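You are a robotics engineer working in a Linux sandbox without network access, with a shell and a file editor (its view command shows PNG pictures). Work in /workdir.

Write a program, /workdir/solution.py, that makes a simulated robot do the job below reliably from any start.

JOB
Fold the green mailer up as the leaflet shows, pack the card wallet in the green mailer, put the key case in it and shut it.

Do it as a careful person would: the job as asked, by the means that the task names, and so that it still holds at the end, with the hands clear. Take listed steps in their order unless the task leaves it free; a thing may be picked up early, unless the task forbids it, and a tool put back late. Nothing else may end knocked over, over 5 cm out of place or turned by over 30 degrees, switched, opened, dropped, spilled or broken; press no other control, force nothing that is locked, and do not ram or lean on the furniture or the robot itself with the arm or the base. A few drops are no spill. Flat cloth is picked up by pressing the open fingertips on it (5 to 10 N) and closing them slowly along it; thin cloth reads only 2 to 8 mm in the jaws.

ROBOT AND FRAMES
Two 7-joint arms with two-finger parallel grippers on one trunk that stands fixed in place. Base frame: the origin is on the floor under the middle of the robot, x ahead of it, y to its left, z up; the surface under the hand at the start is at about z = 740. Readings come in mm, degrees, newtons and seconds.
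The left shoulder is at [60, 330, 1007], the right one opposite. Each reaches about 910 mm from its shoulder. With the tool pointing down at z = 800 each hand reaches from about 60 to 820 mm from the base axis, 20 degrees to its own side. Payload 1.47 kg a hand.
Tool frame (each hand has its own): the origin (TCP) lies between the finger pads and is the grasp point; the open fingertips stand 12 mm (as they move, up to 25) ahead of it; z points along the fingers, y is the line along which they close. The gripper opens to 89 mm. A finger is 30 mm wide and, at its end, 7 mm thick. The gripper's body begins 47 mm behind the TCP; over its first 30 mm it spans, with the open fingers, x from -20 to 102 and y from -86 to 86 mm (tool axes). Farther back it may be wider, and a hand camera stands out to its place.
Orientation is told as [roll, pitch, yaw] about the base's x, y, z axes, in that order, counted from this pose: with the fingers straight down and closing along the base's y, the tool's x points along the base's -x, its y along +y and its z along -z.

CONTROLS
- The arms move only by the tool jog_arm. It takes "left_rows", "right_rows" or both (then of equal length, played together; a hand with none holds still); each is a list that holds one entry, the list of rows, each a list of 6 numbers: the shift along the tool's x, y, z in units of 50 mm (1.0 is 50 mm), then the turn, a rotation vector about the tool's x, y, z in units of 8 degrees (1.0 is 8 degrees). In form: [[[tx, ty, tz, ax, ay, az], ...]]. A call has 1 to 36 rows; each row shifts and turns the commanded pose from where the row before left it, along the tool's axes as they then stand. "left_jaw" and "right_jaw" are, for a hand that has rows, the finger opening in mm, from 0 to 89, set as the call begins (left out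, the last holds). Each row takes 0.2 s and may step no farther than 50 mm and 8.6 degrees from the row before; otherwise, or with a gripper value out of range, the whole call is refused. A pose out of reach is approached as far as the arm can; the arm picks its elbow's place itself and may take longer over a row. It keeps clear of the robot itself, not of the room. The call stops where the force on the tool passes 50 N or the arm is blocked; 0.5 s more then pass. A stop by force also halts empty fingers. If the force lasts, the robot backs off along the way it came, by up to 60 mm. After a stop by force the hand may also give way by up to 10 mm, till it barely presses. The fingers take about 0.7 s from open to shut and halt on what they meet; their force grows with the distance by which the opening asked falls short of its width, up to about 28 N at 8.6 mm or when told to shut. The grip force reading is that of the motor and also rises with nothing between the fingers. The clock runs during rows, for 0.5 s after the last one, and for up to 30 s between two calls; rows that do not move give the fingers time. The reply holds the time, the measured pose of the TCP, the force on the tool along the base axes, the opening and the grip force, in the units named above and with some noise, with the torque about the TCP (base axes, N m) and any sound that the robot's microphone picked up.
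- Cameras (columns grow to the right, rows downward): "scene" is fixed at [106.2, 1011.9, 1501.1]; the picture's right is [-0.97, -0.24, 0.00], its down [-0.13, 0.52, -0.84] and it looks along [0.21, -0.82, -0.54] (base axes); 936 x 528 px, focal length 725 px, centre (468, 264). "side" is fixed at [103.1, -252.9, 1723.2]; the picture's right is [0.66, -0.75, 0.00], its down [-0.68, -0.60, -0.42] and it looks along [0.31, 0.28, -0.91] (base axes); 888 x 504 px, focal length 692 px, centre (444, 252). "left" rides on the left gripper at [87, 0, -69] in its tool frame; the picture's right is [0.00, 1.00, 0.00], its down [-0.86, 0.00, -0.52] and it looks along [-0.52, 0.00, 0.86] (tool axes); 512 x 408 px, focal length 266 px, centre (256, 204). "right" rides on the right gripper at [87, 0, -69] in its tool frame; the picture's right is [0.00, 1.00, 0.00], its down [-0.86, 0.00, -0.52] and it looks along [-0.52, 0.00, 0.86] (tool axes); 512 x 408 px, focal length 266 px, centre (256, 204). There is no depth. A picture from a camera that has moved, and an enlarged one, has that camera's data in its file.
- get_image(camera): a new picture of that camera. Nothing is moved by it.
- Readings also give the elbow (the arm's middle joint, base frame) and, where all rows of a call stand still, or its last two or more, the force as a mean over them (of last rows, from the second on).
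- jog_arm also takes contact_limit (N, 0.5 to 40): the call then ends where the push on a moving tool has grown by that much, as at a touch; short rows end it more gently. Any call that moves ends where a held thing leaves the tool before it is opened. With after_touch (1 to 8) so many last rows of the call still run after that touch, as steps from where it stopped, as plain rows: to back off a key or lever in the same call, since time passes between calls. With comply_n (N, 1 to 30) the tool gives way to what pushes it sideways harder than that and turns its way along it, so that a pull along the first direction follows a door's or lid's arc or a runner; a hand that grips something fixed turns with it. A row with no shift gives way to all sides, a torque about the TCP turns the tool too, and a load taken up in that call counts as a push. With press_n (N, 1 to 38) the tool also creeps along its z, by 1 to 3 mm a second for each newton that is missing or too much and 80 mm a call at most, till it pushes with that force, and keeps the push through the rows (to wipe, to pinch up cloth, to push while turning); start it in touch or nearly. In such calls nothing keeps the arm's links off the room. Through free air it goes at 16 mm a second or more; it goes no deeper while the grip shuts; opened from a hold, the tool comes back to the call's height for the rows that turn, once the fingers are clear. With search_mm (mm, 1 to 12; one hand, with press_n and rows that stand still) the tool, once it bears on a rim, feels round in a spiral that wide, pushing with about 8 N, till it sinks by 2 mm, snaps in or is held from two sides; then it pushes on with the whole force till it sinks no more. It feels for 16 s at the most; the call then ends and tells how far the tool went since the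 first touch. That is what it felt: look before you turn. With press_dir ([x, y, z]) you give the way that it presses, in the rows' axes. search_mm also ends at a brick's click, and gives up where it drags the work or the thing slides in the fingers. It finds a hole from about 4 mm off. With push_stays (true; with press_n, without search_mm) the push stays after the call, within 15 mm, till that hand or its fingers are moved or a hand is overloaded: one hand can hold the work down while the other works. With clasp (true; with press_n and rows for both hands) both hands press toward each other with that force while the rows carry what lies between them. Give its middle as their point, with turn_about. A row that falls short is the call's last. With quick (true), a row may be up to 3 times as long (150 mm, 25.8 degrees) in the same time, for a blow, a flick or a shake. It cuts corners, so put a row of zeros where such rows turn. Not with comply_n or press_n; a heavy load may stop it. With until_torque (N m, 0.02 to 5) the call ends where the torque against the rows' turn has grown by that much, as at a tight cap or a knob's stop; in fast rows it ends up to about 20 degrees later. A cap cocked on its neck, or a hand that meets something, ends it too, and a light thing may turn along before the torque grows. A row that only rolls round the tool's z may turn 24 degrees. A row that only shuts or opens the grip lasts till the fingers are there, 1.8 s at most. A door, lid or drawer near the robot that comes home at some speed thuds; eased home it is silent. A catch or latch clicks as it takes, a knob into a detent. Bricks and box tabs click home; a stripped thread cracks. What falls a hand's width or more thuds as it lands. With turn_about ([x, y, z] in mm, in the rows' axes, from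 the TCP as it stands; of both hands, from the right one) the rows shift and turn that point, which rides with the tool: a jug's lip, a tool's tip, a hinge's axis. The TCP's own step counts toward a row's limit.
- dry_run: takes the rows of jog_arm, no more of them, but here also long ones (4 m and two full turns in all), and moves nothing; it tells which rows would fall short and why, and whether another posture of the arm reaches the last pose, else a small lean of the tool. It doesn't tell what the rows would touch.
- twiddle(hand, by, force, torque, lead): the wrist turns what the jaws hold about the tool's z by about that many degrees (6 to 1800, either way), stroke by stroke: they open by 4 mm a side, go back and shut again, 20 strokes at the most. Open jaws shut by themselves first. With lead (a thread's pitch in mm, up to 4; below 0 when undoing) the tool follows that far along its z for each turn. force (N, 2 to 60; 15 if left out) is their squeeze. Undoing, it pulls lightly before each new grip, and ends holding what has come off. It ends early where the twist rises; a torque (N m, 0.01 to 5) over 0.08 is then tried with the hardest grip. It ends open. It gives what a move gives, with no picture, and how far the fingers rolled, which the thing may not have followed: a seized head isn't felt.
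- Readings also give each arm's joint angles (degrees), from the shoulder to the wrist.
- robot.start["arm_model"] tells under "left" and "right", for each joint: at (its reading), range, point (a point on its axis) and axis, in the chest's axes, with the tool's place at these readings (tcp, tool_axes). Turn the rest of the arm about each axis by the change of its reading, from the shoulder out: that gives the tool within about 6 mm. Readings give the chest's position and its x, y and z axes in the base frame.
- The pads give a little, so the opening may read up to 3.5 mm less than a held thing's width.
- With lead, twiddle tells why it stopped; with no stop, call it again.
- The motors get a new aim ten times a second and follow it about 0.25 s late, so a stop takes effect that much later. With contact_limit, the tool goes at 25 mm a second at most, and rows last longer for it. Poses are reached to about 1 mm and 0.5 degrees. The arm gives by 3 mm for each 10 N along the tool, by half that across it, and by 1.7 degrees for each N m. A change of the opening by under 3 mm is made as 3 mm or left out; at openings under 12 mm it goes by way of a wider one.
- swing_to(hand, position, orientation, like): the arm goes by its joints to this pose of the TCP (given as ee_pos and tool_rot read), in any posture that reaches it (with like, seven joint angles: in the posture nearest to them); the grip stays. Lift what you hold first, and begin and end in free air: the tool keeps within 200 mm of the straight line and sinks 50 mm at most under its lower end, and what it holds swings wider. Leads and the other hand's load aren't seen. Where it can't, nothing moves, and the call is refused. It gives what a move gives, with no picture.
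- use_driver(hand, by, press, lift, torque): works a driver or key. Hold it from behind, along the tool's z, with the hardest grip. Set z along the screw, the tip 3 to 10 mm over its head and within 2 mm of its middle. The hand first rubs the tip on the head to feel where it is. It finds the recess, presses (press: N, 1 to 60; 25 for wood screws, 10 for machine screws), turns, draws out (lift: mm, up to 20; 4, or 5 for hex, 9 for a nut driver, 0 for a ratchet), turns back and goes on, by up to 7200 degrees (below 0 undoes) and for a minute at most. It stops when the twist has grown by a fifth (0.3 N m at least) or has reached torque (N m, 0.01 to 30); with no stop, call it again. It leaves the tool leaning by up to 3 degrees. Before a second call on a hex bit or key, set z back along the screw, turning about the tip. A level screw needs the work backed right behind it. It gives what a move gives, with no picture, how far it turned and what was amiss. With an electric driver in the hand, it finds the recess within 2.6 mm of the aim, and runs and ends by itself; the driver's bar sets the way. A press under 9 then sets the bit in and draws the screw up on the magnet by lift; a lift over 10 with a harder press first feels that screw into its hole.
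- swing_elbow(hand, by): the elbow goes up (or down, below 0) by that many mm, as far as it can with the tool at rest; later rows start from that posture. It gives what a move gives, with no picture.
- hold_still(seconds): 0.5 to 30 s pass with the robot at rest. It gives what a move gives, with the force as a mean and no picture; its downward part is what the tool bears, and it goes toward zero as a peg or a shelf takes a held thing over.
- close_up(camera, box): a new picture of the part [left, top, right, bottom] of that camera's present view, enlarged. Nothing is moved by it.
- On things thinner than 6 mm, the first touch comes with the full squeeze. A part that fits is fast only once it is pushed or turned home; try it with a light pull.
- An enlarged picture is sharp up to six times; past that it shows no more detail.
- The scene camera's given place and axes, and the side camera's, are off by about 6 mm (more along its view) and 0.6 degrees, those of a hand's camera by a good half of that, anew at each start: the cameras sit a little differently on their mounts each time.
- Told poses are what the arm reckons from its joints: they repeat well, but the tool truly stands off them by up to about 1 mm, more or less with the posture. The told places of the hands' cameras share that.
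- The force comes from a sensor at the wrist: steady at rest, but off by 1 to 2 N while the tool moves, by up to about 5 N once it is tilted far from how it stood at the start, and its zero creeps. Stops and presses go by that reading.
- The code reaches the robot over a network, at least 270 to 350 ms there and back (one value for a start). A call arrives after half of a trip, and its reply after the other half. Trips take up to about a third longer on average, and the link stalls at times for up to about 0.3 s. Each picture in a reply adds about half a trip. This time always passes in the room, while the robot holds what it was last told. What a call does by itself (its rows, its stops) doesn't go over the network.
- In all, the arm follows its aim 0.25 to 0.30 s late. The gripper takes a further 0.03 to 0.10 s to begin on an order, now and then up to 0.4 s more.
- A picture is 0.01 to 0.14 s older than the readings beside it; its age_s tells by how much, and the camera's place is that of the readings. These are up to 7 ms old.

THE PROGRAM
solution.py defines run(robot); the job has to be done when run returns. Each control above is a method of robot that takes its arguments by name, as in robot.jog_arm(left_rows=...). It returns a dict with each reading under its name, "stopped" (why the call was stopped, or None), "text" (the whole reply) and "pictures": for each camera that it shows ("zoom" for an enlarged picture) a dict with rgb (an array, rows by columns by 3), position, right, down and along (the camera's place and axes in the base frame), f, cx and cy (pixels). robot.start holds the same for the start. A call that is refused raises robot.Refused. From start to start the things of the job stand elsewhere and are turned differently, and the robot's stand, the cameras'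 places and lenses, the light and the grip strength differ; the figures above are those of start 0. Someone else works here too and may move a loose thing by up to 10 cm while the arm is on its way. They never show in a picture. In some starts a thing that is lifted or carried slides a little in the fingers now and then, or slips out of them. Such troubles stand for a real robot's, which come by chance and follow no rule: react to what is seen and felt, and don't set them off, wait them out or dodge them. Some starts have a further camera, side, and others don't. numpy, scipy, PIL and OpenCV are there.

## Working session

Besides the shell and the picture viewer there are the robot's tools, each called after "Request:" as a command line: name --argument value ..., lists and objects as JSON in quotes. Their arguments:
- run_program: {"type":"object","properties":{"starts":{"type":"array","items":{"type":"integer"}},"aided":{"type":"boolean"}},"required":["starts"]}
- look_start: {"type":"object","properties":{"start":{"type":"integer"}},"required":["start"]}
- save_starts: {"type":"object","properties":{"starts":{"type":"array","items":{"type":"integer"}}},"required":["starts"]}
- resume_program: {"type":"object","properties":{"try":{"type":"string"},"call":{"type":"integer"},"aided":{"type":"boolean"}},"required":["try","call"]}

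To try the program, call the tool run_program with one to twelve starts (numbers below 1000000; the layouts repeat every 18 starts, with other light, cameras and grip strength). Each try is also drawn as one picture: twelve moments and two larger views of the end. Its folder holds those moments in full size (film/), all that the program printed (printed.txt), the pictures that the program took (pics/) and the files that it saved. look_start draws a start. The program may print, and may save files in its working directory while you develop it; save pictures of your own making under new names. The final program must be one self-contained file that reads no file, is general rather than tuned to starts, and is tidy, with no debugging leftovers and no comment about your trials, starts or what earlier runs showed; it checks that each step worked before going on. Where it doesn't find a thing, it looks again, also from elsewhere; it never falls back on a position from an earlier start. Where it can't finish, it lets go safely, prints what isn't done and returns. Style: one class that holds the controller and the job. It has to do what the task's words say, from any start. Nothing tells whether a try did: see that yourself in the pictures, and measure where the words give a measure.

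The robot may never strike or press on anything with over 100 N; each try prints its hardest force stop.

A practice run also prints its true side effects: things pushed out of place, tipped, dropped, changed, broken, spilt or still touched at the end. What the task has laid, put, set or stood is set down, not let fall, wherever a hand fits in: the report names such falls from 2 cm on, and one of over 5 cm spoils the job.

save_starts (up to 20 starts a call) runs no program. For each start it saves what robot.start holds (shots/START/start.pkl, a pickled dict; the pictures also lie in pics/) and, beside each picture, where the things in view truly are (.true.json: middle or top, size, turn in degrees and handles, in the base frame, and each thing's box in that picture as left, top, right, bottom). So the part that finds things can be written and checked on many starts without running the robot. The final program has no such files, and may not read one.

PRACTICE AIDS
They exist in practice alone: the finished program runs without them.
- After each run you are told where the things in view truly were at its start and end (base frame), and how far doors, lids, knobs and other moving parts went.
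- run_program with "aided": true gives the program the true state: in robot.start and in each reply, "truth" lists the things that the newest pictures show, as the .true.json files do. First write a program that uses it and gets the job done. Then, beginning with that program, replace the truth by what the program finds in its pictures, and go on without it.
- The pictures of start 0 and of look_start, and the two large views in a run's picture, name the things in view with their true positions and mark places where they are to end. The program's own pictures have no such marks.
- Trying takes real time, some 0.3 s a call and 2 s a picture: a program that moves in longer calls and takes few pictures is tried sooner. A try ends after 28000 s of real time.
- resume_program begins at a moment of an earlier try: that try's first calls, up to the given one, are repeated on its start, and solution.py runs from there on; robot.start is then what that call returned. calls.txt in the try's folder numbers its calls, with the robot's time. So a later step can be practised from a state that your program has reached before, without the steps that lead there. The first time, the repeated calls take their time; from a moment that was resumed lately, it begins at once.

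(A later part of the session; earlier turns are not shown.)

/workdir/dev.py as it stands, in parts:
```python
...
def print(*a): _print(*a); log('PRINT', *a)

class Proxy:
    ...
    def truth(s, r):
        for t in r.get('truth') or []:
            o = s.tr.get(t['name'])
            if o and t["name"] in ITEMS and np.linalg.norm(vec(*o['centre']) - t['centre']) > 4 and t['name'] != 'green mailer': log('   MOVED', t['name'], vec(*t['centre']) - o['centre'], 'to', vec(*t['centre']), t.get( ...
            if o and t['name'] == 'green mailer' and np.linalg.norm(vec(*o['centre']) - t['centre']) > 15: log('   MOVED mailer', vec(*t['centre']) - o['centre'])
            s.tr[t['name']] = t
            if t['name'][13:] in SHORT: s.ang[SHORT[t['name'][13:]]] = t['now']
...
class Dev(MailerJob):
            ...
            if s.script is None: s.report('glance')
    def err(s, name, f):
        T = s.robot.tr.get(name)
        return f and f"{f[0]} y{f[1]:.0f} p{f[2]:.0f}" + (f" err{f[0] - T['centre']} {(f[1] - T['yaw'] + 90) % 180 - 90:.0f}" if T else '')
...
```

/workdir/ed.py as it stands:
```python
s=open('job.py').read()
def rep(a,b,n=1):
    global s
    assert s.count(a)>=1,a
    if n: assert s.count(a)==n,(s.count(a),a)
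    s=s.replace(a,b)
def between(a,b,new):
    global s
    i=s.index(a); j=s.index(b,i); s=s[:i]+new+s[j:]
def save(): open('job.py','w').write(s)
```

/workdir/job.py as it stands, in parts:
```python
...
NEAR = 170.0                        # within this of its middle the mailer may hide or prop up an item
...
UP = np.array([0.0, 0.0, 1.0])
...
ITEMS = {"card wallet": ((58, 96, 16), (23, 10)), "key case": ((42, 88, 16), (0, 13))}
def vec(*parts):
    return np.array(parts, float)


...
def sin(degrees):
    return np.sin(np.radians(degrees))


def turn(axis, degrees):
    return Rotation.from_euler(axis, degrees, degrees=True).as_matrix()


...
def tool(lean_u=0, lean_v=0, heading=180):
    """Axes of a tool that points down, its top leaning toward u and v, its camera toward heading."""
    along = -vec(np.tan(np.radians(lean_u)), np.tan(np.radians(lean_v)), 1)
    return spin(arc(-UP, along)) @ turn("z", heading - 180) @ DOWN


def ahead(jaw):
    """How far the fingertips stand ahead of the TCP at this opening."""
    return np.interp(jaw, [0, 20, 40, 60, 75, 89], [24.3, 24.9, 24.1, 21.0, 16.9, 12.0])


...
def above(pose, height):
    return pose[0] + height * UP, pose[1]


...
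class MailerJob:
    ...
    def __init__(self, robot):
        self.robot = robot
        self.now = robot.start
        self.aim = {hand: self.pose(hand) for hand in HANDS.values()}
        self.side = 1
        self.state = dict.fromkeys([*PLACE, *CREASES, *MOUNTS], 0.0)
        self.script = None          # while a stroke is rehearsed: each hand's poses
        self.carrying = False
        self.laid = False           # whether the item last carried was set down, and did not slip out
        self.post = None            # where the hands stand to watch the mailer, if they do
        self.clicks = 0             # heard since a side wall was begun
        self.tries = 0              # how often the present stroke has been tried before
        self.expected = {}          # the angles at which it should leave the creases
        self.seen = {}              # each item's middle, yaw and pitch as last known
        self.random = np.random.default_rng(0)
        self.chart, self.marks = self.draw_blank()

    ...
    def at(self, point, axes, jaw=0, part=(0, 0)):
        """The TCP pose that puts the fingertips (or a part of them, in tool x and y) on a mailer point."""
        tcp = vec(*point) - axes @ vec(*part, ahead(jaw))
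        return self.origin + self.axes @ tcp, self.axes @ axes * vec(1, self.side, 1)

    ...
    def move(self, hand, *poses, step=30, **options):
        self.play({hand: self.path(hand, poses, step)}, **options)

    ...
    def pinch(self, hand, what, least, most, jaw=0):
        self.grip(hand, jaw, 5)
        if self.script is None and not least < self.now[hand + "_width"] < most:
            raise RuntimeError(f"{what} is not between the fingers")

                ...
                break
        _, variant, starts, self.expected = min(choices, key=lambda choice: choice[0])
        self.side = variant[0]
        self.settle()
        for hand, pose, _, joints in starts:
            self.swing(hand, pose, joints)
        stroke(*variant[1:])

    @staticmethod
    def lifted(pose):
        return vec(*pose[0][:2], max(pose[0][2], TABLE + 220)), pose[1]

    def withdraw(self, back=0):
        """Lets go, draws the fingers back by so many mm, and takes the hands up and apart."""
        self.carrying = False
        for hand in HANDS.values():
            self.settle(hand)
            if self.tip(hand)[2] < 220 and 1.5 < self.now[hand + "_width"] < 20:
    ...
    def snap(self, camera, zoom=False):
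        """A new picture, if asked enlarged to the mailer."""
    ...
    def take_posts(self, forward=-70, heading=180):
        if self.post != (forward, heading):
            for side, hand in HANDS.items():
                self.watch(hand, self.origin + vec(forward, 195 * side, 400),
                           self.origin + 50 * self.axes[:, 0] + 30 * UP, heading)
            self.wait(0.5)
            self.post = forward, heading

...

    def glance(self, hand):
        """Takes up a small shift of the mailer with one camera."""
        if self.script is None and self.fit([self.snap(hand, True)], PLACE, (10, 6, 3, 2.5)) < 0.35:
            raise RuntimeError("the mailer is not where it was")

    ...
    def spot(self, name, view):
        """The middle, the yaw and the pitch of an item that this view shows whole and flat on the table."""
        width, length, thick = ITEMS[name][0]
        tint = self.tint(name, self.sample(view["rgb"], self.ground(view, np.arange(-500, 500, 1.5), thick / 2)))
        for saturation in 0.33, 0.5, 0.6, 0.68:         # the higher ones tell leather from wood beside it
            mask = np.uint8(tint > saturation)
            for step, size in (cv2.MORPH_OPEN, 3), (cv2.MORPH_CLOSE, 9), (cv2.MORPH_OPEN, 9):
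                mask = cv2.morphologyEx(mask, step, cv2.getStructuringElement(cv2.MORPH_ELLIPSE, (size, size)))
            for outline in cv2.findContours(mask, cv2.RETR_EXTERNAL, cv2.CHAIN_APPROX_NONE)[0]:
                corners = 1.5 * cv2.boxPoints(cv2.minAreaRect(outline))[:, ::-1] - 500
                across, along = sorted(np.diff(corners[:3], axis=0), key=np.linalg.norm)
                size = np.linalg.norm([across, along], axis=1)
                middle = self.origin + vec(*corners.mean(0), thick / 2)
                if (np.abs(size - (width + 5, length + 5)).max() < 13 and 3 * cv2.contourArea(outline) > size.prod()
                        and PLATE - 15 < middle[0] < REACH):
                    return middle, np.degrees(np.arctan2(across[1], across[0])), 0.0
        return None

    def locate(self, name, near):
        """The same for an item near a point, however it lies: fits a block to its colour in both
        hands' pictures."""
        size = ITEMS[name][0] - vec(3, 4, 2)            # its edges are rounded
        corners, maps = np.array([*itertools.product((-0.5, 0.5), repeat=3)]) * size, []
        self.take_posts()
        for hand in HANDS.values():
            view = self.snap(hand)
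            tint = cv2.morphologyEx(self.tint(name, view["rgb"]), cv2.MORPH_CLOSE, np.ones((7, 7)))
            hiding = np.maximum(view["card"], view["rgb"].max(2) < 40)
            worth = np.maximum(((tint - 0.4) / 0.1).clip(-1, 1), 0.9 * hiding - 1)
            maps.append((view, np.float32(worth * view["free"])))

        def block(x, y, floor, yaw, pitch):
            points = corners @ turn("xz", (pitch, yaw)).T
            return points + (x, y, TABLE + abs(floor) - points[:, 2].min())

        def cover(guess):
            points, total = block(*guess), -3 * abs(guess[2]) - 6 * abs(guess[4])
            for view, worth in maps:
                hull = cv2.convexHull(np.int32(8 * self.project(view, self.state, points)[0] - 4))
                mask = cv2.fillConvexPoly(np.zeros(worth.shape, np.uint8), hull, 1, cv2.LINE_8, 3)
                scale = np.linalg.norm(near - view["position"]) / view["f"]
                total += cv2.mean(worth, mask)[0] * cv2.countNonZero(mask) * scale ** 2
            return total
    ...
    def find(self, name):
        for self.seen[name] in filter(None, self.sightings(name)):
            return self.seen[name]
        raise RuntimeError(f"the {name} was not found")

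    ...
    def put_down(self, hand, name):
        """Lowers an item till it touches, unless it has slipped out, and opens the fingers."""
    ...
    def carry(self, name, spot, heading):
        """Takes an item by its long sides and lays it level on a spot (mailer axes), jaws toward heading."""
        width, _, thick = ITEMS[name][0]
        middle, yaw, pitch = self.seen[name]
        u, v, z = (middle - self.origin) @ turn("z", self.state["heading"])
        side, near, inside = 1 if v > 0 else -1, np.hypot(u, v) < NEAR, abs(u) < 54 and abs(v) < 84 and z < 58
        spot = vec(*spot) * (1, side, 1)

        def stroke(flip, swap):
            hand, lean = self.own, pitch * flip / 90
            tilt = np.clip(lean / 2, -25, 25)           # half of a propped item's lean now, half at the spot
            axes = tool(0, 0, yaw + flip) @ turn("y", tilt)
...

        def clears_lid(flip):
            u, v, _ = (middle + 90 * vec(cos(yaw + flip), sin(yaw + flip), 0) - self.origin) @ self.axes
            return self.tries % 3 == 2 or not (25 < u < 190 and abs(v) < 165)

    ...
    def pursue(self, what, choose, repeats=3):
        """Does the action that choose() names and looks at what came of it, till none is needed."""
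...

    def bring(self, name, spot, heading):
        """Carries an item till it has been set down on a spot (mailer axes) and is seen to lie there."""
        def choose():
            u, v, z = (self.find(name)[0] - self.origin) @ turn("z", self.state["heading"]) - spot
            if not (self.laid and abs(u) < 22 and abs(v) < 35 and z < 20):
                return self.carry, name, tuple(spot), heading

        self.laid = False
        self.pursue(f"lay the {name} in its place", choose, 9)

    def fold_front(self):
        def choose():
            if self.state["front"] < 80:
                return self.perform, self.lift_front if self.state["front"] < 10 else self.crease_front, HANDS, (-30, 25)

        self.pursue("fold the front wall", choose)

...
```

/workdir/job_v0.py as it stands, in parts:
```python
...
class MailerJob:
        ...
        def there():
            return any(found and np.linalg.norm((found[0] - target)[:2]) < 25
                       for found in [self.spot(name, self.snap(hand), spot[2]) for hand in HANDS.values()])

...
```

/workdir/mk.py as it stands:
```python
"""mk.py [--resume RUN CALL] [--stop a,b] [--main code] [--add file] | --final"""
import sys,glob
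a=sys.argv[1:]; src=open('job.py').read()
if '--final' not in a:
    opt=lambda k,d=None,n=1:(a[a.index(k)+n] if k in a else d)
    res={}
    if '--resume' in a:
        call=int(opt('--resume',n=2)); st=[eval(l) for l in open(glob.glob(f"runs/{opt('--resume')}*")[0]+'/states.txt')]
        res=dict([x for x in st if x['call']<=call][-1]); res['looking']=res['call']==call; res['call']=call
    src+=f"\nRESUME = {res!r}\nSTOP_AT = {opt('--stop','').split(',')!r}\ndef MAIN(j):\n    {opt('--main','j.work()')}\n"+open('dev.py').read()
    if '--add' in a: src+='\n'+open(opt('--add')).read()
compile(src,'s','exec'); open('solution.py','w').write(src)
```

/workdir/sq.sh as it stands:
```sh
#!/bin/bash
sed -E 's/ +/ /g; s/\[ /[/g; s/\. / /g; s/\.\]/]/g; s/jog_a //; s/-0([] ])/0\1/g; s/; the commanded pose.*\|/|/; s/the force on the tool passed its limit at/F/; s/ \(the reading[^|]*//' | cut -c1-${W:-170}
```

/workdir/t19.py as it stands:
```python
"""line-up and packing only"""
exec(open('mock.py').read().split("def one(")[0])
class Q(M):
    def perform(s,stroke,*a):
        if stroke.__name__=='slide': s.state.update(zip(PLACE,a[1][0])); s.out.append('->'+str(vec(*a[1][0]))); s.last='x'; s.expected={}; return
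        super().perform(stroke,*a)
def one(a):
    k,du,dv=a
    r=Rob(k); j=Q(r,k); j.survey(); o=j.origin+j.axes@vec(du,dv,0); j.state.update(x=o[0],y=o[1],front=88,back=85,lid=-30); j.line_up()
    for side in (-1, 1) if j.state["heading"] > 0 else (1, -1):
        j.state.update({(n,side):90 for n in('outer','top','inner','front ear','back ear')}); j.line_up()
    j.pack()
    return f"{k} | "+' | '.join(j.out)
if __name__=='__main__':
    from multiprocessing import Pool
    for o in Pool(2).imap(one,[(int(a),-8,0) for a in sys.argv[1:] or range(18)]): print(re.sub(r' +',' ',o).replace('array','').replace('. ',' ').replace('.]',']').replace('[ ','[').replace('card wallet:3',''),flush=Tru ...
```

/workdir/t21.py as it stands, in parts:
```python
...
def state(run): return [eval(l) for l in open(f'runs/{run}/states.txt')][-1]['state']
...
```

Request:
resume_program --try "061_start37" --call 314 --aided true

```text
start 37: the program ran to its end; ended at 1171 s after 154 calls; force stops 0; side effects: card wallet was let fall 3 cm into its place; picture: runs/062_start37/film.png
truly, at the start (base frame, mm): green mailer middle [362.0, -48.0, 741.0], turned -117.0 degrees; card wallet middle [584.0, 105.0, 748.0], turned 68.0 degrees; green mailer inside top [366.0, -50.0, 743.0], turned -117.0 degrees; key case middle [422.0, -352.0, 748.0], turned 87.0 degrees; green mailer right lid wing middle [464.0, -213.0, 741.0], turned to 0.0 degrees (shut 90.0, open 0.0); green mailer left outer wall middle [417.0, 59.0, 741.0], turned to -0.0 degrees (shut 90.0, open 0.0); green mailer left front ear middle [340.0, 88.0, 741.0], turned to -0.0 degrees (shut 90.0, open 0.0); green mailer left wall top middle [431.0, 88.0, 741.0], turned to 0.0 degrees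 (shut 90.0, open 0.0); green mailer right back ear middle [385.0, -184.0, 741.0], turned to 0.0 degrees (shut 90.0, open 0.0); green mailer left inner wall middle [446.0, 116.0, 741.0], turned to 0.0 degrees (shut 90.0, open 0.0); green mailer left back ear middle [485.0, 14.0, 741.0], turned to 0.0 degrees (shut 90.0, open 0.0); green mailer right inner wall middle [279.0, -212.0, 741.0], turned to 0.0 degrees (shut 90.0, open 0.0); green mailer front wall middle [288.0, -11.0, 741.0], turned to 0.0 degrees (shut 90.0, open 0.0); green mailer right wall top middle [293.0, -184.0, 741.0], turned to 0.0 degrees (shut 90.0, open 0.0); green mailer right outer wall middle [308.0, -155.0, 741.0], turned to -0.0 degrees (shut 90.0, open 0.0); green mailer back wall middle [436.0, -86.0, 741.0], turned to -0.0 degrees (shut 90.0, open 0.0)
truly, at the end (base frame, mm): green mailer middle [454.0, -91.0, 741.0], turned -89.0 degrees; card wallet middle [445.0, -60.0, 751.0], turned -180.0 degrees; green mailer inside top [458.0, -91.0, 743.0], turned -89.0 degrees; key case middle [422.0, -352.0, 748.0], turned 87.0 degrees; green mailer left lid wing middle [542.0, 10.0, 839.0], turned to -12.8 degrees (shut 90.0, open 0.0); green mailer right lid wing middle [547.0, -190.0, 838.0], turned to -18.4 degrees (shut 90.0, open 0.0); green mailer tuck flap middle [585.0, -89.0, 905.0], turned to 1.0 degrees (shut 90.0, open 0.0); green mailer right wall top middle [456.0, -179.0, 800.0], turned to 87.7 degrees (shut 90.0, open 0.0); green mailer left wall top middle [453.0, -4.0, 800.0], turned to 89.0 degrees (shut 90.0, open 0.0); green mailer lid middle [540.0, -90.0, 842.0], turned to -36.0 degrees (shut 90.0, open 0.0); green mailer right outer wall middle [456.0, -182.0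, 771.0], turned to 89.5 degrees (shut 90.0, open 0.0); green mailer left outer wall middle [453.0, 0.0, 771.0], turned to 89.5 degrees (shut 90.0, open 0.0); green mailer right inner wall middle [455.0, -175.0, 771.0], turned to 91.6 degrees (shut 90.0, open 0.0); green mailer left inner wall middle [453.0, -7.0, 771.0], turned to 90.3 degrees (shut 90.0, open 0.0); green mailer right back ear middle [486.0, -178.0, 769.0], turned to 89.5 degrees (shut 90.0, open 0.0); green mailer left back ear middle [483.0, -3.0, 769.0], turned to 89.5 degrees (shut 90.0, open 0.0)
truly, parts that move: green mailer right lid wing turns from 90 (shut) to 0 (open) degrees: 0 at the start, -23.2 to 13.2 on the way, -18.4 at the end; green mailer left outer wall turns from 90 (shut) to 0 (open) degrees: -0 at the start, -0 to 90.4 on the way, 89.5 at the end; green mailer left front ear turns from 90 (shut) to 0 (open) degrees: -0 at the start, -27.9 to 154.2 on the way, 89.5 at the end; green mailer left wall top turns from 90 (shut) to 0 (open) degrees: 0 at the start, -0.4 to 99.6 on the way, 89 at the end; green mailer right back ear turns from 90 (shut) to 0 (open) degrees: 0 at the start, -47.2 to 152.4 on the way, 89.5 at the end; green mailer left inner wall turns from 90 (shut) to 0 (open) degrees: 0 at the start, 0 to 98.7 on the way, 90.3 at the end; green mailer left back ear turns from 90 (shut) to 0 (open) degrees: 0 at the start, -47.2 to 148.1 on the way, 89.5 at the end; green mailer right inner wall turns from 90 (shut) to 0 (open) degrees: 0 at the start, 0 to 108.9 on the way, 91.6 at the end
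while trying to lay the card wallet in its place: the card wallet is not between the fingers
while trying to lay the card wallet in its place: the card wallet is not between the fingers
on the way up: out of reach
on the way up: out of reach
on the way up: out of reach
while trying to lay the card wallet in its place: the card wallet is not between the fingers
on the way up: out of reach
on the way up: out of reach
while trying to lay the card wallet in its place: the card wallet is not between the fingers
on the way up: out of reach
on the way up: out of reach
on the way up: out of reach
while trying to lay the card wallet in its place: the card wallet is not between the fingers
on the way up: out of reach
on the way up: out of reach
on the way up: out of reach
while trying to lay the card wallet in its place: the card wallet is not between the fingers
on the way up: out of reach
on the way up: out of reach
on the way up: out of reach
while trying to lay the card wallet in its place: the card wallet is not between the fingers
while trying to lay the card wallet in its place: the card wallet is not between the fingers
while trying to lay the card wallet in its place: the card wallet is not between the fingers
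while trying to lay the card wallet in its place: the card wallet is not between the fingers
```

```bash
cd /workdir && head -75 runs/062_start37/log.txt | W=200 ./sq.sh
```

```text
317 get_i t0 | box[-3 1]-2
318 get_i t0 | box[-3 1]-2
 spot/locate card wallet [429 -50 740] [418.7 -43.5 783.6] y3 p36 err[-2.3 -4.5 4.6] 1
## stroke ([1], [90, -90], (90, -90))
 posture left 7 [20.4 3.3 23 100.4 -13.7 89.9 137.9]
 posture left 7 [21.6 3.3 21.8 100.4 -13.7 89.9 137.9]
319 swing t889 l[-2.6 167.6 277.9]F[1 0 0]w44 | lfe90 box[-3 1]-2
320 close t0 | box[-3 1]-2
== glance @320: [429.5 -86.7 2.9] err[-0.5 -0.7 0.9] F90 B90 L-37 lfe91/90 lbe86/90 lw-12 lo90 lt90 li90 rfe87 rbe90 rw-14/-18 ro89 rt90/88 ri90 share0.67
321 t893 l[-8.6 43.5 114.9]F[1 0 0]w68 | F89 B89
322 t896 l[-7.8 43.6 52.6]F[1 0 2]w68 STOP stopped in row 9 (left hand): the force on the tool changed by as much as was asked; the c | rfe90
323 t899 l[-7.4 43.1 51.8]F[1 -2 6]w44 |
324 t901 l[-8.6 43.7 52.9]F[1 0 1]w64 |
PRINT while trying to lay the card wallet in its place: the card wallet is not between the fingers
325 t904 l[-2 167.4 280.5]F[1 0 0]w64 |
326 swing t908 l[14.3 142.5 317 ]F[0 0 0]w64 |
327 swing t909 r[-0.3 -140.5 313.3]F[0 1 0]w24 |
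328 hold_ t910 |
329 close t0 |
330 close t0 |
== look @330: [428.6 -86.2 4 ] err[0.6 -0.2 1 ] F90 B90 L-37 lfe91/90 lbe86/90 lw-12 lo90 lt90 li90 rfe87/90 rbe90 rw-19 ro89 rt90/88 ri90 share0.59
331 get_i t0 |
332 get_i t0 |
 spot/locate card wallet [419.9 -49.5 740 ] [415.9 -40 780 ] y5 p43 err[-2.1 -1 1 ] 2
## stroke ([1], [90, -90], (90, -90))
 posture left 499 [-4 84.5 130.4 89.3 -79.7 151.4 -172 ]
 posture left 1223 [44.9 108.5 171.6 90.1 108.1 174.6 70.4]
333 swing t918 l[-0.5 167.7 281 ]F[0 0 0]w64 |
334 close t0 |
== glance @334: [428 -85.8 3.7] err[0 0.2 0.7] F90 B90 L-37 lfe91/90 lbe86/90 lw-12 lo90 lt90 li90 rfe87/90 rbe90 rw-19 ro89 rt90/88 ri90 share0.68
335 t922 l[-10 46.1 111.2]F[1 0 -1]w68 |
336 t925 l[-9.7 46.4 53 ]F[1 0 2]w68 STOP stopped in row 9 (left hand): the force on the tool changed by as much as was asked; the c |
 MOVED card wallet [-6 1 -1] to [411 -38 778] -176.0
337 t927 l[-9.7 46.5 52.4]F[1 -2 6]w44 |
338 t930 l[-10.1 47.5 53.1]F[1 0 0]w64 |
PRINT while trying to lay the card wallet in its place: the card wallet is not between the fingers
339 t931 l[-9 21 121.7]F[1 0 0]w64 TXT left hand out of reach, approached as far as the arm can: row 3 (row 3: the arm would meet the other arm; short by 24.0 mm and 0.0 degrees) |
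PRINT on the way up: out of reach
340 t932 l[-8.9 21.7 121.2]F[0 0 0]w64 TXT left hand out of reach, approached as far as the arm can: row 2 (row 2: the arm would meet the other arm; short by 40.0 mm and 0.0 degrees) |
PRINT on the way up: out of reach
341 t934 l[-8.9 21.7 121.2]F[1 0 0]w64 TXT left hand out of reach, approached as far as the arm can: row 2 (row 2: the arm would meet the other arm; short by 27.0 mm and 0.0 degrees) |
PRINT on the way up: out of reach
342 swing t938 l[16.5 142.6 316.4]F[0 0 0]w64 |
343 swing t939 r[-2.8 -140.3 313.2]F[0 0 -1]w24 |
344 hold_ t940 |
345 close t0 |
346 close t0 |
== look @346: [428.2 -84.1 4.3] err[0.2 -0.1 1.3] F90 B90 L-37 lfe91/90 lbe86/90 lw-12 lo90 lt90 li90 rfe87/90 rbe90 rw-19 ro89 rt90/88 ri90 share0.60
347 get_i t0 |
348 get_i t0 |
 spot/locate card wallet [416 -47 740] [410 -39.1 779.4] y5 p43 err[-1 -1.1 0.4] 1
## stroke ([1], [90, -90], (90, -90))
 posture left 490 [-2.3 87 133.4 90.4 -80.8 154.4 -170.5]
 posture left 490 [-1.7 87.6 134.1 90.4 -81.4 155.2 -170.3]
349 swing t948 l[-5.6 168.5 281.5]F[0 0 0]w64 |
350 close t0 |
== glance @350: [427.8 -83.8 4.1] err[-0.2 0.2 1.1] F90 B90 L-37 lfe91/90 lbe86/90 lw-12 lo90 lt90 li90 rfe87/90 rbe90 rw-19 ro89 rt90/88 ri90 share0.67
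351 t952 l[-14.3 45.4 109.8]F[1 0 0]w68 |
352 t955 l[-14.3 45 64.5]F[1 0 2]w68 STOP stopped in row 8 (left hand): the force on the tool changed by as much as was asked; the c |
 MOVED card wallet [9 0 0] to [421 -39 779] -178.0
353 t957 l[-15.3 45.6 63.3]F[0 -2 6]w45 | box[8 -2]-2
354 t960 l[-14.5 46.1 64.1]F[0 0 0]w64 | box[6 -2]-2
PRINT while trying to lay the card wallet in its place: the card wallet is not between the fingers
355 t961 l[-14.3 22.8 124.1]F[0 0 0]w64 TXT left hand out of reach, approached as far as the arm can: row 2 (row 2: the arm would meet the other arm; short by 6.0 mm and 0.0 degrees) | box[6 -2]-2
356 t962 l[-14.3 22.8 124 ]F[0 0 0]w64 TXT left hand out of reach, approached as far as the arm can: row 2 (row 2: the arm would meet the other arm; short by 39.0 mm and 0.0 degrees) | box[6 -2]-2
PRINT on the way up: out of reach
357 t964 l[-14.3 22.8 124.1]F[0 0 0]w64 TXT left hand out of reach, approached as far as the arm can: row 2 (row 2: the arm would meet the other arm; short by 39.0 mm and 0.0 degrees) | box[6 -2]-2
PRINT on the way up: out of reach
358 swing t968 l[17 142.4 316.6]F[0 0 0]w64 | box[6 -2]-2
359 swing t969 r[-3.5 -140.2 313 ]F[0 0 -1]w24 | box[6 -2]-2
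360 hold_ t970 | box[6 -2]-2
361 close t0 | box[6 -2]-2
362 close t0 | box[6 -2]-2
== look @362: [434.8 -85.5 2.6] err[0.8 -0.5 0.6] F90 B90 L-37 lfe91/90 lbe86/90 lw-12 lo90 lt90 li90 rfe87/90 rbe90 rw-19 ro89 rt90/88 ri90 share0.63
363 get_i t0 |
```

View /workdir/runs/062_start37/film.png

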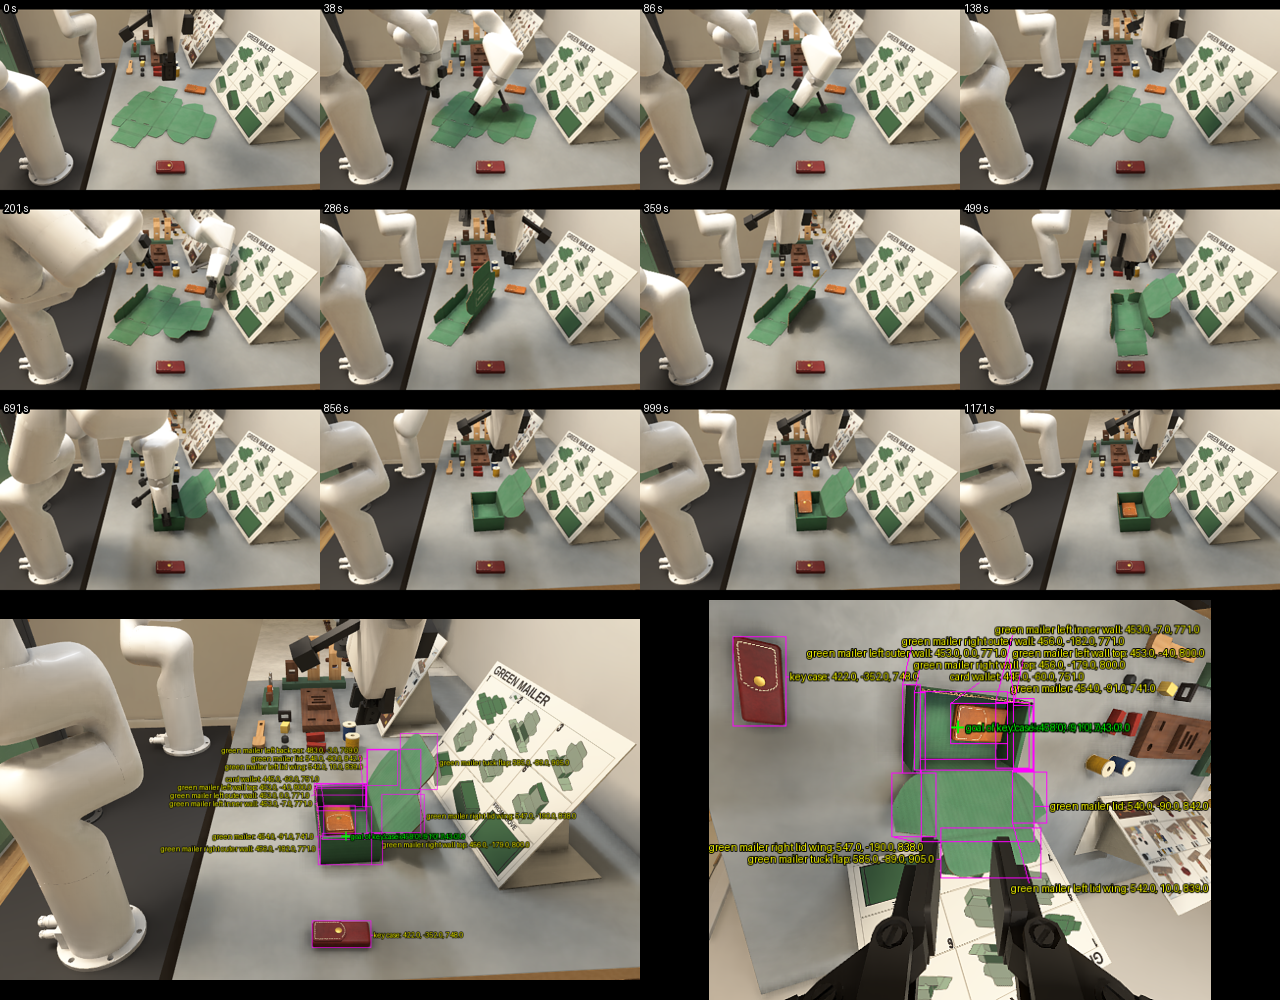

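```bash
cd /workdir && cat > /tmp/g.py <<'EOF'
import numpy as np
G={}; exec(open('chk.py').read(),G)
for w in (53,64,68):
    P=np.vstack(list(G['gripper'](w).values())); tip=P[:,2].max()
    print(w,'tip',round(tip,1),[(d,int(np.abs(P[(tip-P[:,2])<d][:,1]).max())) for d in (10,16,20,30,38,42,46,50,54,58,62)])
EOF
python3 /tmp/g.py; awk '/## *stroke/{f=1} f' runs/061_start39/log.txt | grep -v spot | head -24 | W=150 ./sq.sh; tail -22 runs/062_start37/log.txt | W=170 ./sq.sh
```

```text
53 tip 22.1 [(10, 33), (16, 39), (20, 39), (30, 39), (38, 39), (42, 44), (46, 47), (50, 51), (54, 53), (58, 58), (62, 59)]
64 tip 19.9 [(10, 39), (16, 45), (20, 45), (30, 45), (38, 45), (42, 50), (46, 52), (50, 57), (54, 59), (58, 63), (62, 64)]
68 tip 18.8 [(10, 41), (16, 47), (20, 47), (30, 47), (38, 47), (42, 52), (46, 54), (50, 59), (54, 61), (58, 65), (62, 66)]
## stroke ([1], [90, -90], (90, -90))
301 swing t874 l[30.6 252.4 275.8]F[0 -1 0]w24 |
 MOVED leather jaw cover [0 65 0] to [465 390 751] -82.0
 MOVED thread reel [0 75 0] to [560 390 764] -90.0
 MOVED pin knob [0 62 0] to [380 390 749] 90.0
302 t877 l[30.1 253.2 82 ]F[0 0 0]w78 |
 MOVED leather jaw cover [0 -65 0] to [465 325 751] -102.0
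 MOVED thread reel [0 -75 0] to [560 315 764] -90.0
 MOVED pin knob [0 -62 0] to [380 328 749] 90.0
 MOVED leather jaw cover [0 65 0] to [465 390 751] -82.0
 MOVED thread reel [0 75 0] to [560 390 764] -90.0
 MOVED pin knob [0 62 0] to [380 390 749] 90.0
303 get_i t0 |
 MOVED leather jaw cover [0 -65 0] to [465 325 751] -102.0
 MOVED thread reel [0 -75 0] to [560 315 764] -90.0
 MOVED pin knob [0 -62 0] to [380 328 749] 90.0
 MOVED leather jaw cover [0 65 0] to [465 390 751] -82.0
 MOVED thread reel [0 75 0] to [560 390 764] -90.0
 MOVED pin knob [0 62 0] to [380 390 749] 90.0
304 t879 l[34.4 256.2 52.3]F[0 0 0]w78 |
 MOVED leather jaw cover [0 -65 0] to [465 325 751] -102.0
 MOVED thread reel [0 -75 0] to [560 315 764] -90.0
 MOVED pin knob [0 -62 0] to [380 328 749] 90.0
 MOVED leather jaw cover [0 65 0] to [465 390 751] -82.0
== look @466: [454.4 -91.7 1.7] err[0.4 -0.7 0.7] F90 B90 L-36 lfe91/90 lbe86/90 lw-11 lo90 lt90 li90 rfe87/90 rbe90 rw-20/-18 ro89 rt90/88 ri90/92 share0.67
467 get_i t0 |
468 get_i t0 |
 spot/locate card wallet [442.8 -56.9 740 ] [443.9 -58.4 750.8] y2 p0 err[-1.1 1.6 -0.2] 2
Traceback (most recent call last):
 File "solution.py", line 1427, in run
 try: MAIN(j)
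 ~~~~^^^
 File "solution.py", line 1321, in MAIN
 j.survey(); j.seen['card wallet']=(vec(429,-50,850),0,0); j.pack()
 ~~~~~~^^
 File "solution.py", line 1285, in pack
 self.bring(name, vec(0, 0, floor), 0)
 ~~~~~~~~~~^^^^^^^^^^^^^^^^^^^^^^^^^^^
 File "solution.py", line 1193, in bring
 self.pursue(f"lay the {name} in its place", choose, 9)
 ~~~~~~~~~~~^^^^^^^^^^^^^^^^^^^^^^^^^^^^^^^^^^^^^^^^^^^
 File "solution.py", line 1170, in pursue
 raise RuntimeError(f"could not {what}")
RuntimeError: could not lay the card wallet in its place

real 232 from 19:40:44
```

```bash
cd /workdir && sed -i 's/if o and t\["name"\] in ITEMS and/if o and t["name"] in ITEMS and/' dev.py; awk '/## *stroke/{f=1} f' runs/061_start39/log.txt | grep -v "spot\|MOVED [ltp]" | head -14 | W=150 ./sq.sh; echo; grep -E "^##|jog_a|locate|MOVED" runs/062_start37/log.txt | grep -v "TXT" | tail -32 | W=130 ./sq.sh
```

```text
## stroke ([1], [90, -90], (90, -90))
301 swing t874 l[30.6 252.4 275.8]F[0 -1 0]w24 |
302 t877 l[30.1 253.2 82 ]F[0 0 0]w78 |
303 get_i t0 |
304 t879 l[34.4 256.2 52.3]F[0 0 0]w78 |
305 t881 l[33.8 256.2 12.2]F[0 0 0]w78 |
306 t883 l[34.1 256 6.7]F[-1 0 3]w53 |
 MOVED card wallet [-28 -31 82] to [457 186 830] 121.0
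307 t891 l[6 223.3 89.2]F[-1 0 0]w53 |
 MOVED card wallet [-6 -7 0] to [451 179 830] 177.0
308 t893 l[0.5 216 89.4]F[0 0 0]w53 |
309 close t0 |
== glance @309: [441.3 -35.6 -3 ] err[-0.7 1.4 0 ] F90 B90 L-34 lfe92/90 lbe88/90 lo89 lt90/86 li90/94 rfe92/90 rbe87/90 ro87/90 rt90 ri90 share0.69
 MOVED card wallet [-9 -213 -58] to [441 -34 772] 177.0

417 t1073 l[-13.6 29.1 51.1]F[-2 0 7]w45 | box[6 -2]0
 MOVED card wallet [-6 2 0] to [441 -57 751] 179.0
418 t1074 l[-12.5 31.3 51.5]F[0 0 1]w64 |
419 t1077 l[-15.4 159.3 280.5]F[1 0 0]w64 |
 spot/locate card wallet [440.3 -57.2 740 ] [440.1 -55.8 750.7] y-1 p0 err[-0.9 1.2 -0.3] 0
## stroke ([1], [-90, 90], (90, -90))
429 t1093 l[-10.8 33.9 81.1]F[0 0 -1]w68 |
430 t1095 l[-9.4 34.3 51.4]F[0 1 2]w68 STOP stopped in row 6 (left hand): the force on the tool changed by as much as was asked; t
 MOVED card wallet [8 -3 0] to [448 -60 751] 178.0
431 t1097 l[-12.1 31.9 51.2]F[-2 0 7]w45 | box[7 -3]-2
 MOVED card wallet [-6 2 0] to [442 -58 751] 178.0
432 t1099 l[-10.6 33.6 51.4]F[1 0 1]w64 |
433 t1101 l[-11.5 160 279.8]F[1 0 0]w64 |
 spot/locate card wallet [441 -55 740] [441.2 -57.9 750.9] y0 p0 err[-0.8 0.1 -0.1] 2
## stroke ([1], [90, -90], (90, -90))
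443 t1120 l[-10.8 33.9 81.7]F[1 0 0]w68 |
444 t1123 l[-10 34 51.5]F[0 1 1]w68 STOP stopped in row 6 (left hand): the force on the tool changed by as much as was asked; the 
 MOVED card wallet [8 -3 0] to [450 -61 751] 178.0
445 t1125 l[-11.1 31.5 51.2]F[-1 0 6]w44 | box[8 -2]-1
 MOVED card wallet [-7 2 0] to [443 -59 751] 179.0
446 t1127 l[-10.2 33.6 51.5]F[0 -1 1]w64 |
447 t1129 l[-11.8 161.9 278.8]F[0 0 0]w64 |
 spot/locate card wallet [441.2 -56.9 740 ] [442.5 -58.2 750.7] y1 p0 err[-0.5 0.8 -0.3] 2
## stroke ([1], [90, -90], (90, -90))
457 t1151 l[-10.3 34.2 81.1]F[1 0 -1]w68 |
458 t1153 l[-9.7 34.6 51.4]F[1 0 1]w68 STOP stopped in row 6 (left hand): the force on the tool changed by as much as was asked; t
 MOVED card wallet [8 -2 0] to [451 -62 751] 179.0
459 t1156 l[-10.9 31.8 51.3]F[-1 0 7]w44 | box[8 -3]-1
 MOVED card wallet [-6 2 0] to [445 -60 751] -180.0
460 t1157 l[-10.1 34.3 51.7]F[1 0 0]w64 |
461 t1160 l[-10.4 159.2 280.1]F[1 0 0]w64 |
 spot/locate card wallet [442.8 -56.9 740 ] [443.9 -58.4 750.8] y2 p0 err[-1.1 1.6 -0.2] 2
```

```bash
cd /workdir && cat > /tmp/e.py <<'EOF'
exec(open('ed.py').read())
between('''        width, _, thick = ITEMS[name][0]
        middle, yaw, pitch''','''        def clears_lid''','''        width, length, thick = ITEMS[name][0]
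        middle, yaw, pitch = self.seen[name]
        u, v, z = (middle - self.origin) @ turn("z", self.state["heading"])
        side, near, inside = 1 if v > 0 else -1, np.hypot(u, v) < NEAR, abs(u) < 54 and abs(v) < 84 and z < 58
        spot = vec(*spot) * (1, side, 1)
        # a propped item is taken toward its raised end, where the walls leave room for the fingers
        tips = middle + pitch / 2.5 * turn("xz", (pitch, yaw))[:, 1] - (1 + abs(pitch) / 9) * UP

        def stroke(flip, swap):
            hand, lean = self.own, pitch * flip / 90
            first = np.clip(lean, -10, 10)
            last = np.clip(first - lean, -25, 25)
            axes = tool(0, 0, yaw + flip) @ turn("y", first)
            grasp = tips - ahead(width) * axes[:, 2], axes
            if inside:
                swap = np.copysign(90, axes[:, 0] @ self.axes[:, 1])
            level = self.at(spot, tool(0, 0, side * heading + swap) @ turn("y", last))[1]
            offset = level @ axes.T @ (grasp[0] - middle) + (thick + length * abs(sin(lean + last - first))) / 2 * UP

            def holding(*underside):
                return self.origin + self.axes @ underside + offset, level

            self.glance(self.other)
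            self.move(hand, above(grasp, 190), above(grasp, 70), step=40, jaw=width + (10 if near else 20), still=2)
            if self.script is None and not near:
                seen = self.spot(name, self.snap(hand))
                if not seen or np.linalg.norm(seen[0] - middle) > 45:
                    raise RuntimeError(f"the {name} has moved")
                grasp = grasp[0] + seen[0] - middle, turn("z", (seen[1] - yaw + 90) % 180 - 90) @ axes
            self.move(hand, above(grasp, 40), grasp, step=8, contact_limit=8)
            lifted = above(grasp, 15 + spot[2] if inside else max(20, 86 - z))
            aside = lifted[0] + max(0, 215 - abs(v)) * self.axes[:, 1], lifted[1]
            way = [] if inside else [aside, holding(spot[0], 215, 78), holding(*spot[:2], 78)]
            try:
                self.pinch(hand, f"the {name}", width - 9, width + 3, width - 14)
                self.carrying = True
                self.move(hand, lifted, *way, holding(*spot[:2], spot[2] + 18), step=20, still=2)
            finally:
                self.put_down(hand, name)
            self.laid = self.script is None
            self.move(hand, above(self.aim[hand], 80), step=15)
            return {"lid": self.state["lid"]}

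''')
between('    def bring(self','    def fold_front(self','''    def bring(self, name, spot, heading):
        """Carries an item till it is seen to lie on a spot (mailer axes).  One that has slipped out and
        fallen there is laid anew, if the fingers can get round it."""
        def choose():
            u, v, z = (self.find(name)[0] - self.origin) @ turn("z", self.state["heading"]) - spot
            there.append(abs(u) < 26 and abs(v) < 40 and z < 20)
            if not (there[-1] and (self.laid or sum(there) > 2)):
                return self.carry, name, tuple(spot), heading

        self.laid, there = False, []
        self.pursue(f"lay the {name} in its place", choose, 9)

''')
save()
EOF
python3 /tmp/e.py; python3 t19.py 1 8 17; python3 mk.py --resume 061_start37 314 --main "j.survey(); j.seen['card wallet']=(vec(429,-50,850),0,0); j.pack()"
```

```text
1 | ->[455 -94 -3] | stroke+1: card2(('wing', 1), ([119., 206., 28])) at[119 206] | stroke-1: at[-19 -259]
8 | ->[450 9 0] | stroke+1: at[139 228] | stroke-1: at[-111 -279]
17 | ->[472 29 9] | stroke+1: at[155 219] | stroke-1: at[29 -283]
```

Request:
resume_program --try "061_start37" --call 314 --aided true

```text
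start 37: the program ran to its end; ended at 1008 s after 56 calls; force stops 0; side effects: none; picture: runs/063_start37/film.png
truly, at the start (base frame, mm): green mailer middle [362.0, -48.0, 741.0], turned -117.0 degrees; card wallet middle [584.0, 105.0, 748.0], turned 68.0 degrees; green mailer inside top [366.0, -50.0, 743.0], turned -117.0 degrees; key case middle [422.0, -352.0, 748.0], turned 87.0 degrees; green mailer right lid wing middle [464.0, -213.0, 741.0], turned to 0.0 degrees (shut 90.0, open 0.0); green mailer left outer wall middle [417.0, 59.0, 741.0], turned to -0.0 degrees (shut 90.0, open 0.0); green mailer left front ear middle [340.0, 88.0, 741.0], turned to -0.0 degrees (shut 90.0, open 0.0); green mailer left wall top middle [431.0, 88.0, 741.0], turned to 0.0 degrees (shut 90.0, open 0.0); green mailer right back ear middle [385.0, -184.0, 741.0], turned to 0.0 degrees (shut 90.0, open 0.0); green mailer left inner wall middle [446.0, 116.0, 741.0], turned to 0.0 degrees (shut 90.0, open 0.0); green mailer left back ear middle [485.0, 14.0, 741.0], turned to 0.0 degrees (shut 90.0, open 0.0); green mailer right inner wall middle [279.0, -212.0, 741.0], turned to 0.0 degrees (shut 90.0, open 0.0); green mailer front wall middle [288.0, -11.0, 741.0], turned to 0.0 degrees (shut 90.0, open 0.0); green mailer right wall top middle [293.0, -184.0, 741.0], turned to 0.0 degrees (shut 90.0, open 0.0); green mailer right outer wall middle [308.0, -155.0, 741.0], turned to -0.0 degrees (shut 90.0, open 0.0); green mailer back wall middle [436.0, -86.0, 741.0], turned to -0.0 degrees (shut 90.0, open 0.0)
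truly, at the end (base frame, mm): green mailer middle [429.0, -86.0, 741.0], turned -88.0 degrees; card wallet middle [427.0, -89.0, 751.0], turned -176.0 degrees; green mailer inside top [433.0, -86.0, 743.0], turned -88.0 degrees; key case middle [433.0, -87.0, 767.0], turned -176.0 degrees; green mailer left lid wing middle [517.0, 18.0, 837.0], turned to -12.8 degrees (shut 90.0, open 0.0); green mailer tuck flap middle [566.0, -80.0, 900.0], turned to 1.0 degrees (shut 90.0, open 0.0); green mailer right lid wing middle [527.0, -181.0, 836.0], turned to -18.5 degrees (shut 90.0, open 0.0); green mailer right wall top middle [432.0, -173.0, 800.0], turned to 87.8 degrees (shut 90.0, open 0.0); green mailer left wall top middle [425.0, 2.0, 800.0], turned to 88.8 degrees (shut 90.0, open 0.0); green mailer lid middle [517.0, -82.0, 840.0], turned to -38.5 degrees (shut 90.0, open 0.0); green mailer right outer wall middle [433.0, -177.0, 771.0], turned to 89.5 degrees (shut 90.0, open 0.0); green mailer left outer wall middle [425.0, 5.0, 771.0], turned to 89.5 degrees (shut 90.0, open 0.0); green mailer right inner wall middle [432.0, -170.0, 771.0], turned to 91.5 degrees (shut 90.0, open 0.0); green mailer left inner wall middle [425.0, -2.0, 771.0], turned to 90.5 degrees (shut 90.0, open 0.0); green mailer left back ear middle [456.0, 3.0, 770.0], turned to 89.5 degrees (shut 90.0, open 0.0); green mailer right front ear middle [402.0, -175.0, 769.0], turned to 89.5 degrees (shut 90.0, open 0.0)
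truly, parts that move: green mailer right lid wing turns from 90 (shut) to 0 (open) degrees: 0 at the start, -18.5 to 0 on the way, -18.5 at the end; green mailer left outer wall turns from 90 (shut) to 0 (open) degrees: -0 at the start, -0 to 89.5 on the way, 89.5 at the end; green mailer left front ear turns from 90 (shut) to 0 (open) degrees: -0 at the start, -0 to 89.5 on the way, 89.5 at the end; green mailer left wall top turns from 90 (shut) to 0 (open) degrees: 0 at the start, 0 to 88.8 on the way, 88.8 at the end; green mailer right back ear turns from 90 (shut) to 0 (open) degrees: 0 at the start, 0 to 89.5 on the way, 89.5 at the end; green mailer left inner wall turns from 90 (shut) to 0 (open) degrees: 0 at the start, 0 to 90.5 on the way, 90.5 at the end; green mailer left back ear turns from 90 (shut) to 0 (open) degrees: 0 at the start, 0 to 89.5 on the way, 89.5 at the end; green mailer right inner wall turns from 90 (shut) to 0 (open) degrees: 0 at the start, 0 to 91.5 on the way, 91.5 at the end
while trying to lay the key case in its place: stopped in row 5 (right hand): the held thing left the tool; the commanded pose is now the measured one
```

```bash
cd /workdir && grep -v "MOVED [ltp]\|close\|get_i" runs/063_start37/log.txt | W=150 ./sq.sh | head -70
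```

```text
 spot/locate card wallet [429 -50 740] [419.5 -40.3 779.4] y3 p43 err[-1.5 -1.3 0.4] 1
## stroke ([1], [90, -90], (90, -90))
 SWIVEL 319 left [5 -2 34 106 -6 82 133] -> [19 -2 20 106 -7 82 133] pred [5 -2 34 106 -6 82 133]
319 swing t892 l[-2.5 165 277 ]F[1 0 0]w44 | lfe90 box[-3 1]-2
== glance @320: [429.3 -86.7 2.9] err[-0.7 -0.7 0.9] F90 B90 L-37 lfe91/90 lbe86/90 lw-12 lo90 lt90 li90 rfe87/90 rbe90 rw-14/-18 ro89 rt90/88 ri90 sh
321 t895 l[-7 59.2 117 ]F[1 -1 0]w68 | F89 B89
322 t898 l[-6.1 58.9 52.3]F[0 0 1]w68 STOP stopped in row 9 (left hand): the force on the tool changed by as much as was asked; the c |
323 t900 l[-6.9 58.5 51.4]F[0 0 5]w53 |
 MOVED card wallet [9 -50 -11] to [428 -91 768] -176.0
324 t903 l[-1 13.8 31.7]F[0 0 0]w53 |
 MOVED card wallet [0 0 -12] to [428 -91 756] -176.0
325 t906 l[-1.1 13.9 19.5]F[0 0 0]w53 STOP stopped in row 8 (left hand): the force on the tool changed by as much as was asked; the c |
 MOVED card wallet [-1 2 -5] to [427 -89 751] -176.0
326 t907 l[-0.8 14.7 22.4]F[0 0 0]w64 |
327 t909 l[-1.6 14.7 102.3]F[0 0 0]w64 |
328 t912 l[5.7 152.1 282.5]F[0 0 0]w64 |
329 swing t918 l[14.1 142.7 316.6]F[0 0 0]w64 |
330 swing t919 r[-0.2 -140.6 313.3]F[0 0 -1]w24 |
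331 hold_ t920 |
== look @333: [429.8 -86.4 3.7] err[0.8 -0.4 1.7] F90 B90 L-39 lfe91/90 lbe86/90 lw-13 lo90 lt90 li90 rfe87/90 rbe90 rw-18 ro89 rt90/88 ri90 share0.61
 spot/locate card wallet [427.7 -64.1 740 ] [427.4 -91.8 749.4] y6 p0 err[0.4 -2.8 -1.6] 2
 spot key case left [428.6 -355.4 748 ] y90 p0 err[6.6 -3.4 0 ] 3
## stroke ([-1], [90, -90], (90, -90))
337 swing t932 r[-18.5 268.2 275.6]F[0 0 0]w24 |
== glance @338: [433.4 -86.8 4.1] err[4.4 -0.8 2.1] F90 B90 L-39 lfe91/90 lbe86/90 lw-13 lo90 lt90 li90 rfe87/90 rbe90 rw-18 ro89 rt90/88 ri90 share0.
339 t934 r[-24.9 268.2 80.3]F[1 0 -1]w62 | box[-4 -1]-2
 spot key case right [422.4 -354.3 748 ] y90 p0 err[0.4 -2.3 0 ] 3
341 t939 r[-30.1 266.6 10.3]F[0 0 0]w62 | box[-4 -1]-2
342 t941 r[-30.5 266.9 6.8]F[0 0 0]w42 | box[-4 -1]-2
343 t942 r[-31 266.2 83.9]F[0 0 0]w28 STOP stopped in row 5 (right hand): the held thing left the tool| box[-4 -1]-2
344 t944 r[-31.1 265.7 86.7]F[0 0 0]w48 | box[-4 -1]-2
PRINT while trying to lay the key case in its place: stopped in row 5 (right hand): the held thing left the tool; the commanded pose is now the measur
345 t946 r[-31.7 265.8 278.1]F[0 0 0]w48 | box[-4 -1]-2
346 swing t947 l[17.2 -142.4 316.7]F[0 0 0]w64 | box[-4 -1]-2
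347 swing t954 r[-3.9 140.7 314.7]F[0 0 -1]w48 | box[-4 -1]-2
348 hold_ t956 | box[-4 -1]-2
== look @350: [430.2 -86.6 3.7] err[1.2 -0.6 1.7] F90 B90 L-39 lfe91/90 lbe86/90 lw-13 lo90 lt90 li90 rfe87/90 rbe90 rw-18 ro89 rt90/88 ri90 share0.59
 spot key case left [429.6 -356.2 748 ] y102 p0 err[6.6 -4.2 0 ] 2
## stroke ([-1], [90, -90], (90, -90))
352 swing t965 r[-18.1 269.3 277.5]F[0 0 0]w48 |
== glance @353: [432.7 -87.1 4.2] err[3.7 -1.1 2.2] F90 B90 L-39 lfe91/90 lbe86/90 lw-13 lo90 lt90 li90 rfe87/90 rbe90 rw-18 ro89 rt90/88 ri90 share0.
354 t968 r[-22.4 268.8 80 ]F[1 0 -1]w62 | box[-4 -1]-2
 spot key case right [422.9 -354.6 748 ] y101 p0 err[-0.1 -2.6 0 ] 1
356 t972 r[-29.4 266.9 9.8]F[0 0 0]w62 | box[-4 -1]-2
357 t975 r[-29.4 266.8 6.6]F[0 0 0]w42 | box[-4 -1]-2
 MOVED key case [20 43 80] to [443 -312 828] -119.0
358 t983 r[-6.2 225.8 85.6]F[0 0 -1]w42 | box[-4 -1]-2
 MOVED key case [-11 225 -42] to [432 -87 786] -176.0
359 t988 r[-0.6 0.6 44.1]F[0 0 -1]w42 | box[-4 -1]-2
 MOVED key case [1 0 -19] to [433 -87 767] -176.0
360 t992 r[0.4 0.7 24.6]F[1 0 0]w42 STOP stopped in row 13 (right hand): the force on the tool changed by as much as was asked; the | box[-4 -1]-2
361 t993 r[-0.5 0.7 26.7]F[0 0 0]w48 | box[-4 -1]-2
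362 t995 r[-0.8 0.5 106.2]F[0 0 0]w48 | box[-4 -1]-2
363 t999 r[-11.8 158.6 277.2]F[0 0 0]w48 | box[-4 -1]-2
364 swing t1000 l[18.1 -142.8 316.6]F[0 0 0]w64 | box[-4 -1]-2
365 swing t1004 r[-4.2 141.2 314.5]F[0 0 0]w48 | box[-4 -1]-2
366 hold_ t1005 | box[-4 -1]-2
== look @368: [429.9 -86.5 3.6] err[0.9 -0.5 1.6] F90 B90 L-39 lfe91/90 lbe86/90 lw-13 lo90 lt90 li90 rfe87/90 rbe90 rw-18 ro89 rt90/88 ri90 share0.61
 spot/locate key case [432.7 -87.1 740 ] [433.7 -89.4 762.8] y6 p0 err[0.7 -2.4 -4.2] 2
real 94 from 19:47:40
```

```bash
cd /workdir && cat > /tmp/e.py <<'EOF'
exec(open('ed.py').read())
rep("            self.glance(self.other)\n","")
between("    def glance(self","    @staticmethod\n    def tint","")
rep('''        self.laid = False
        self.take_posts()
''','''        self.laid = False
        self.take_posts()       # the other hand waits there, out of the way
''')
save()
s=open('dev.py').read()
between("    def glance(s","    def err(s","")
open('dev.py','w').write(s)
EOF
python3 /tmp/e.py; cp job.py job_064.py; python3 mk.py
```

```text
(no output)
```

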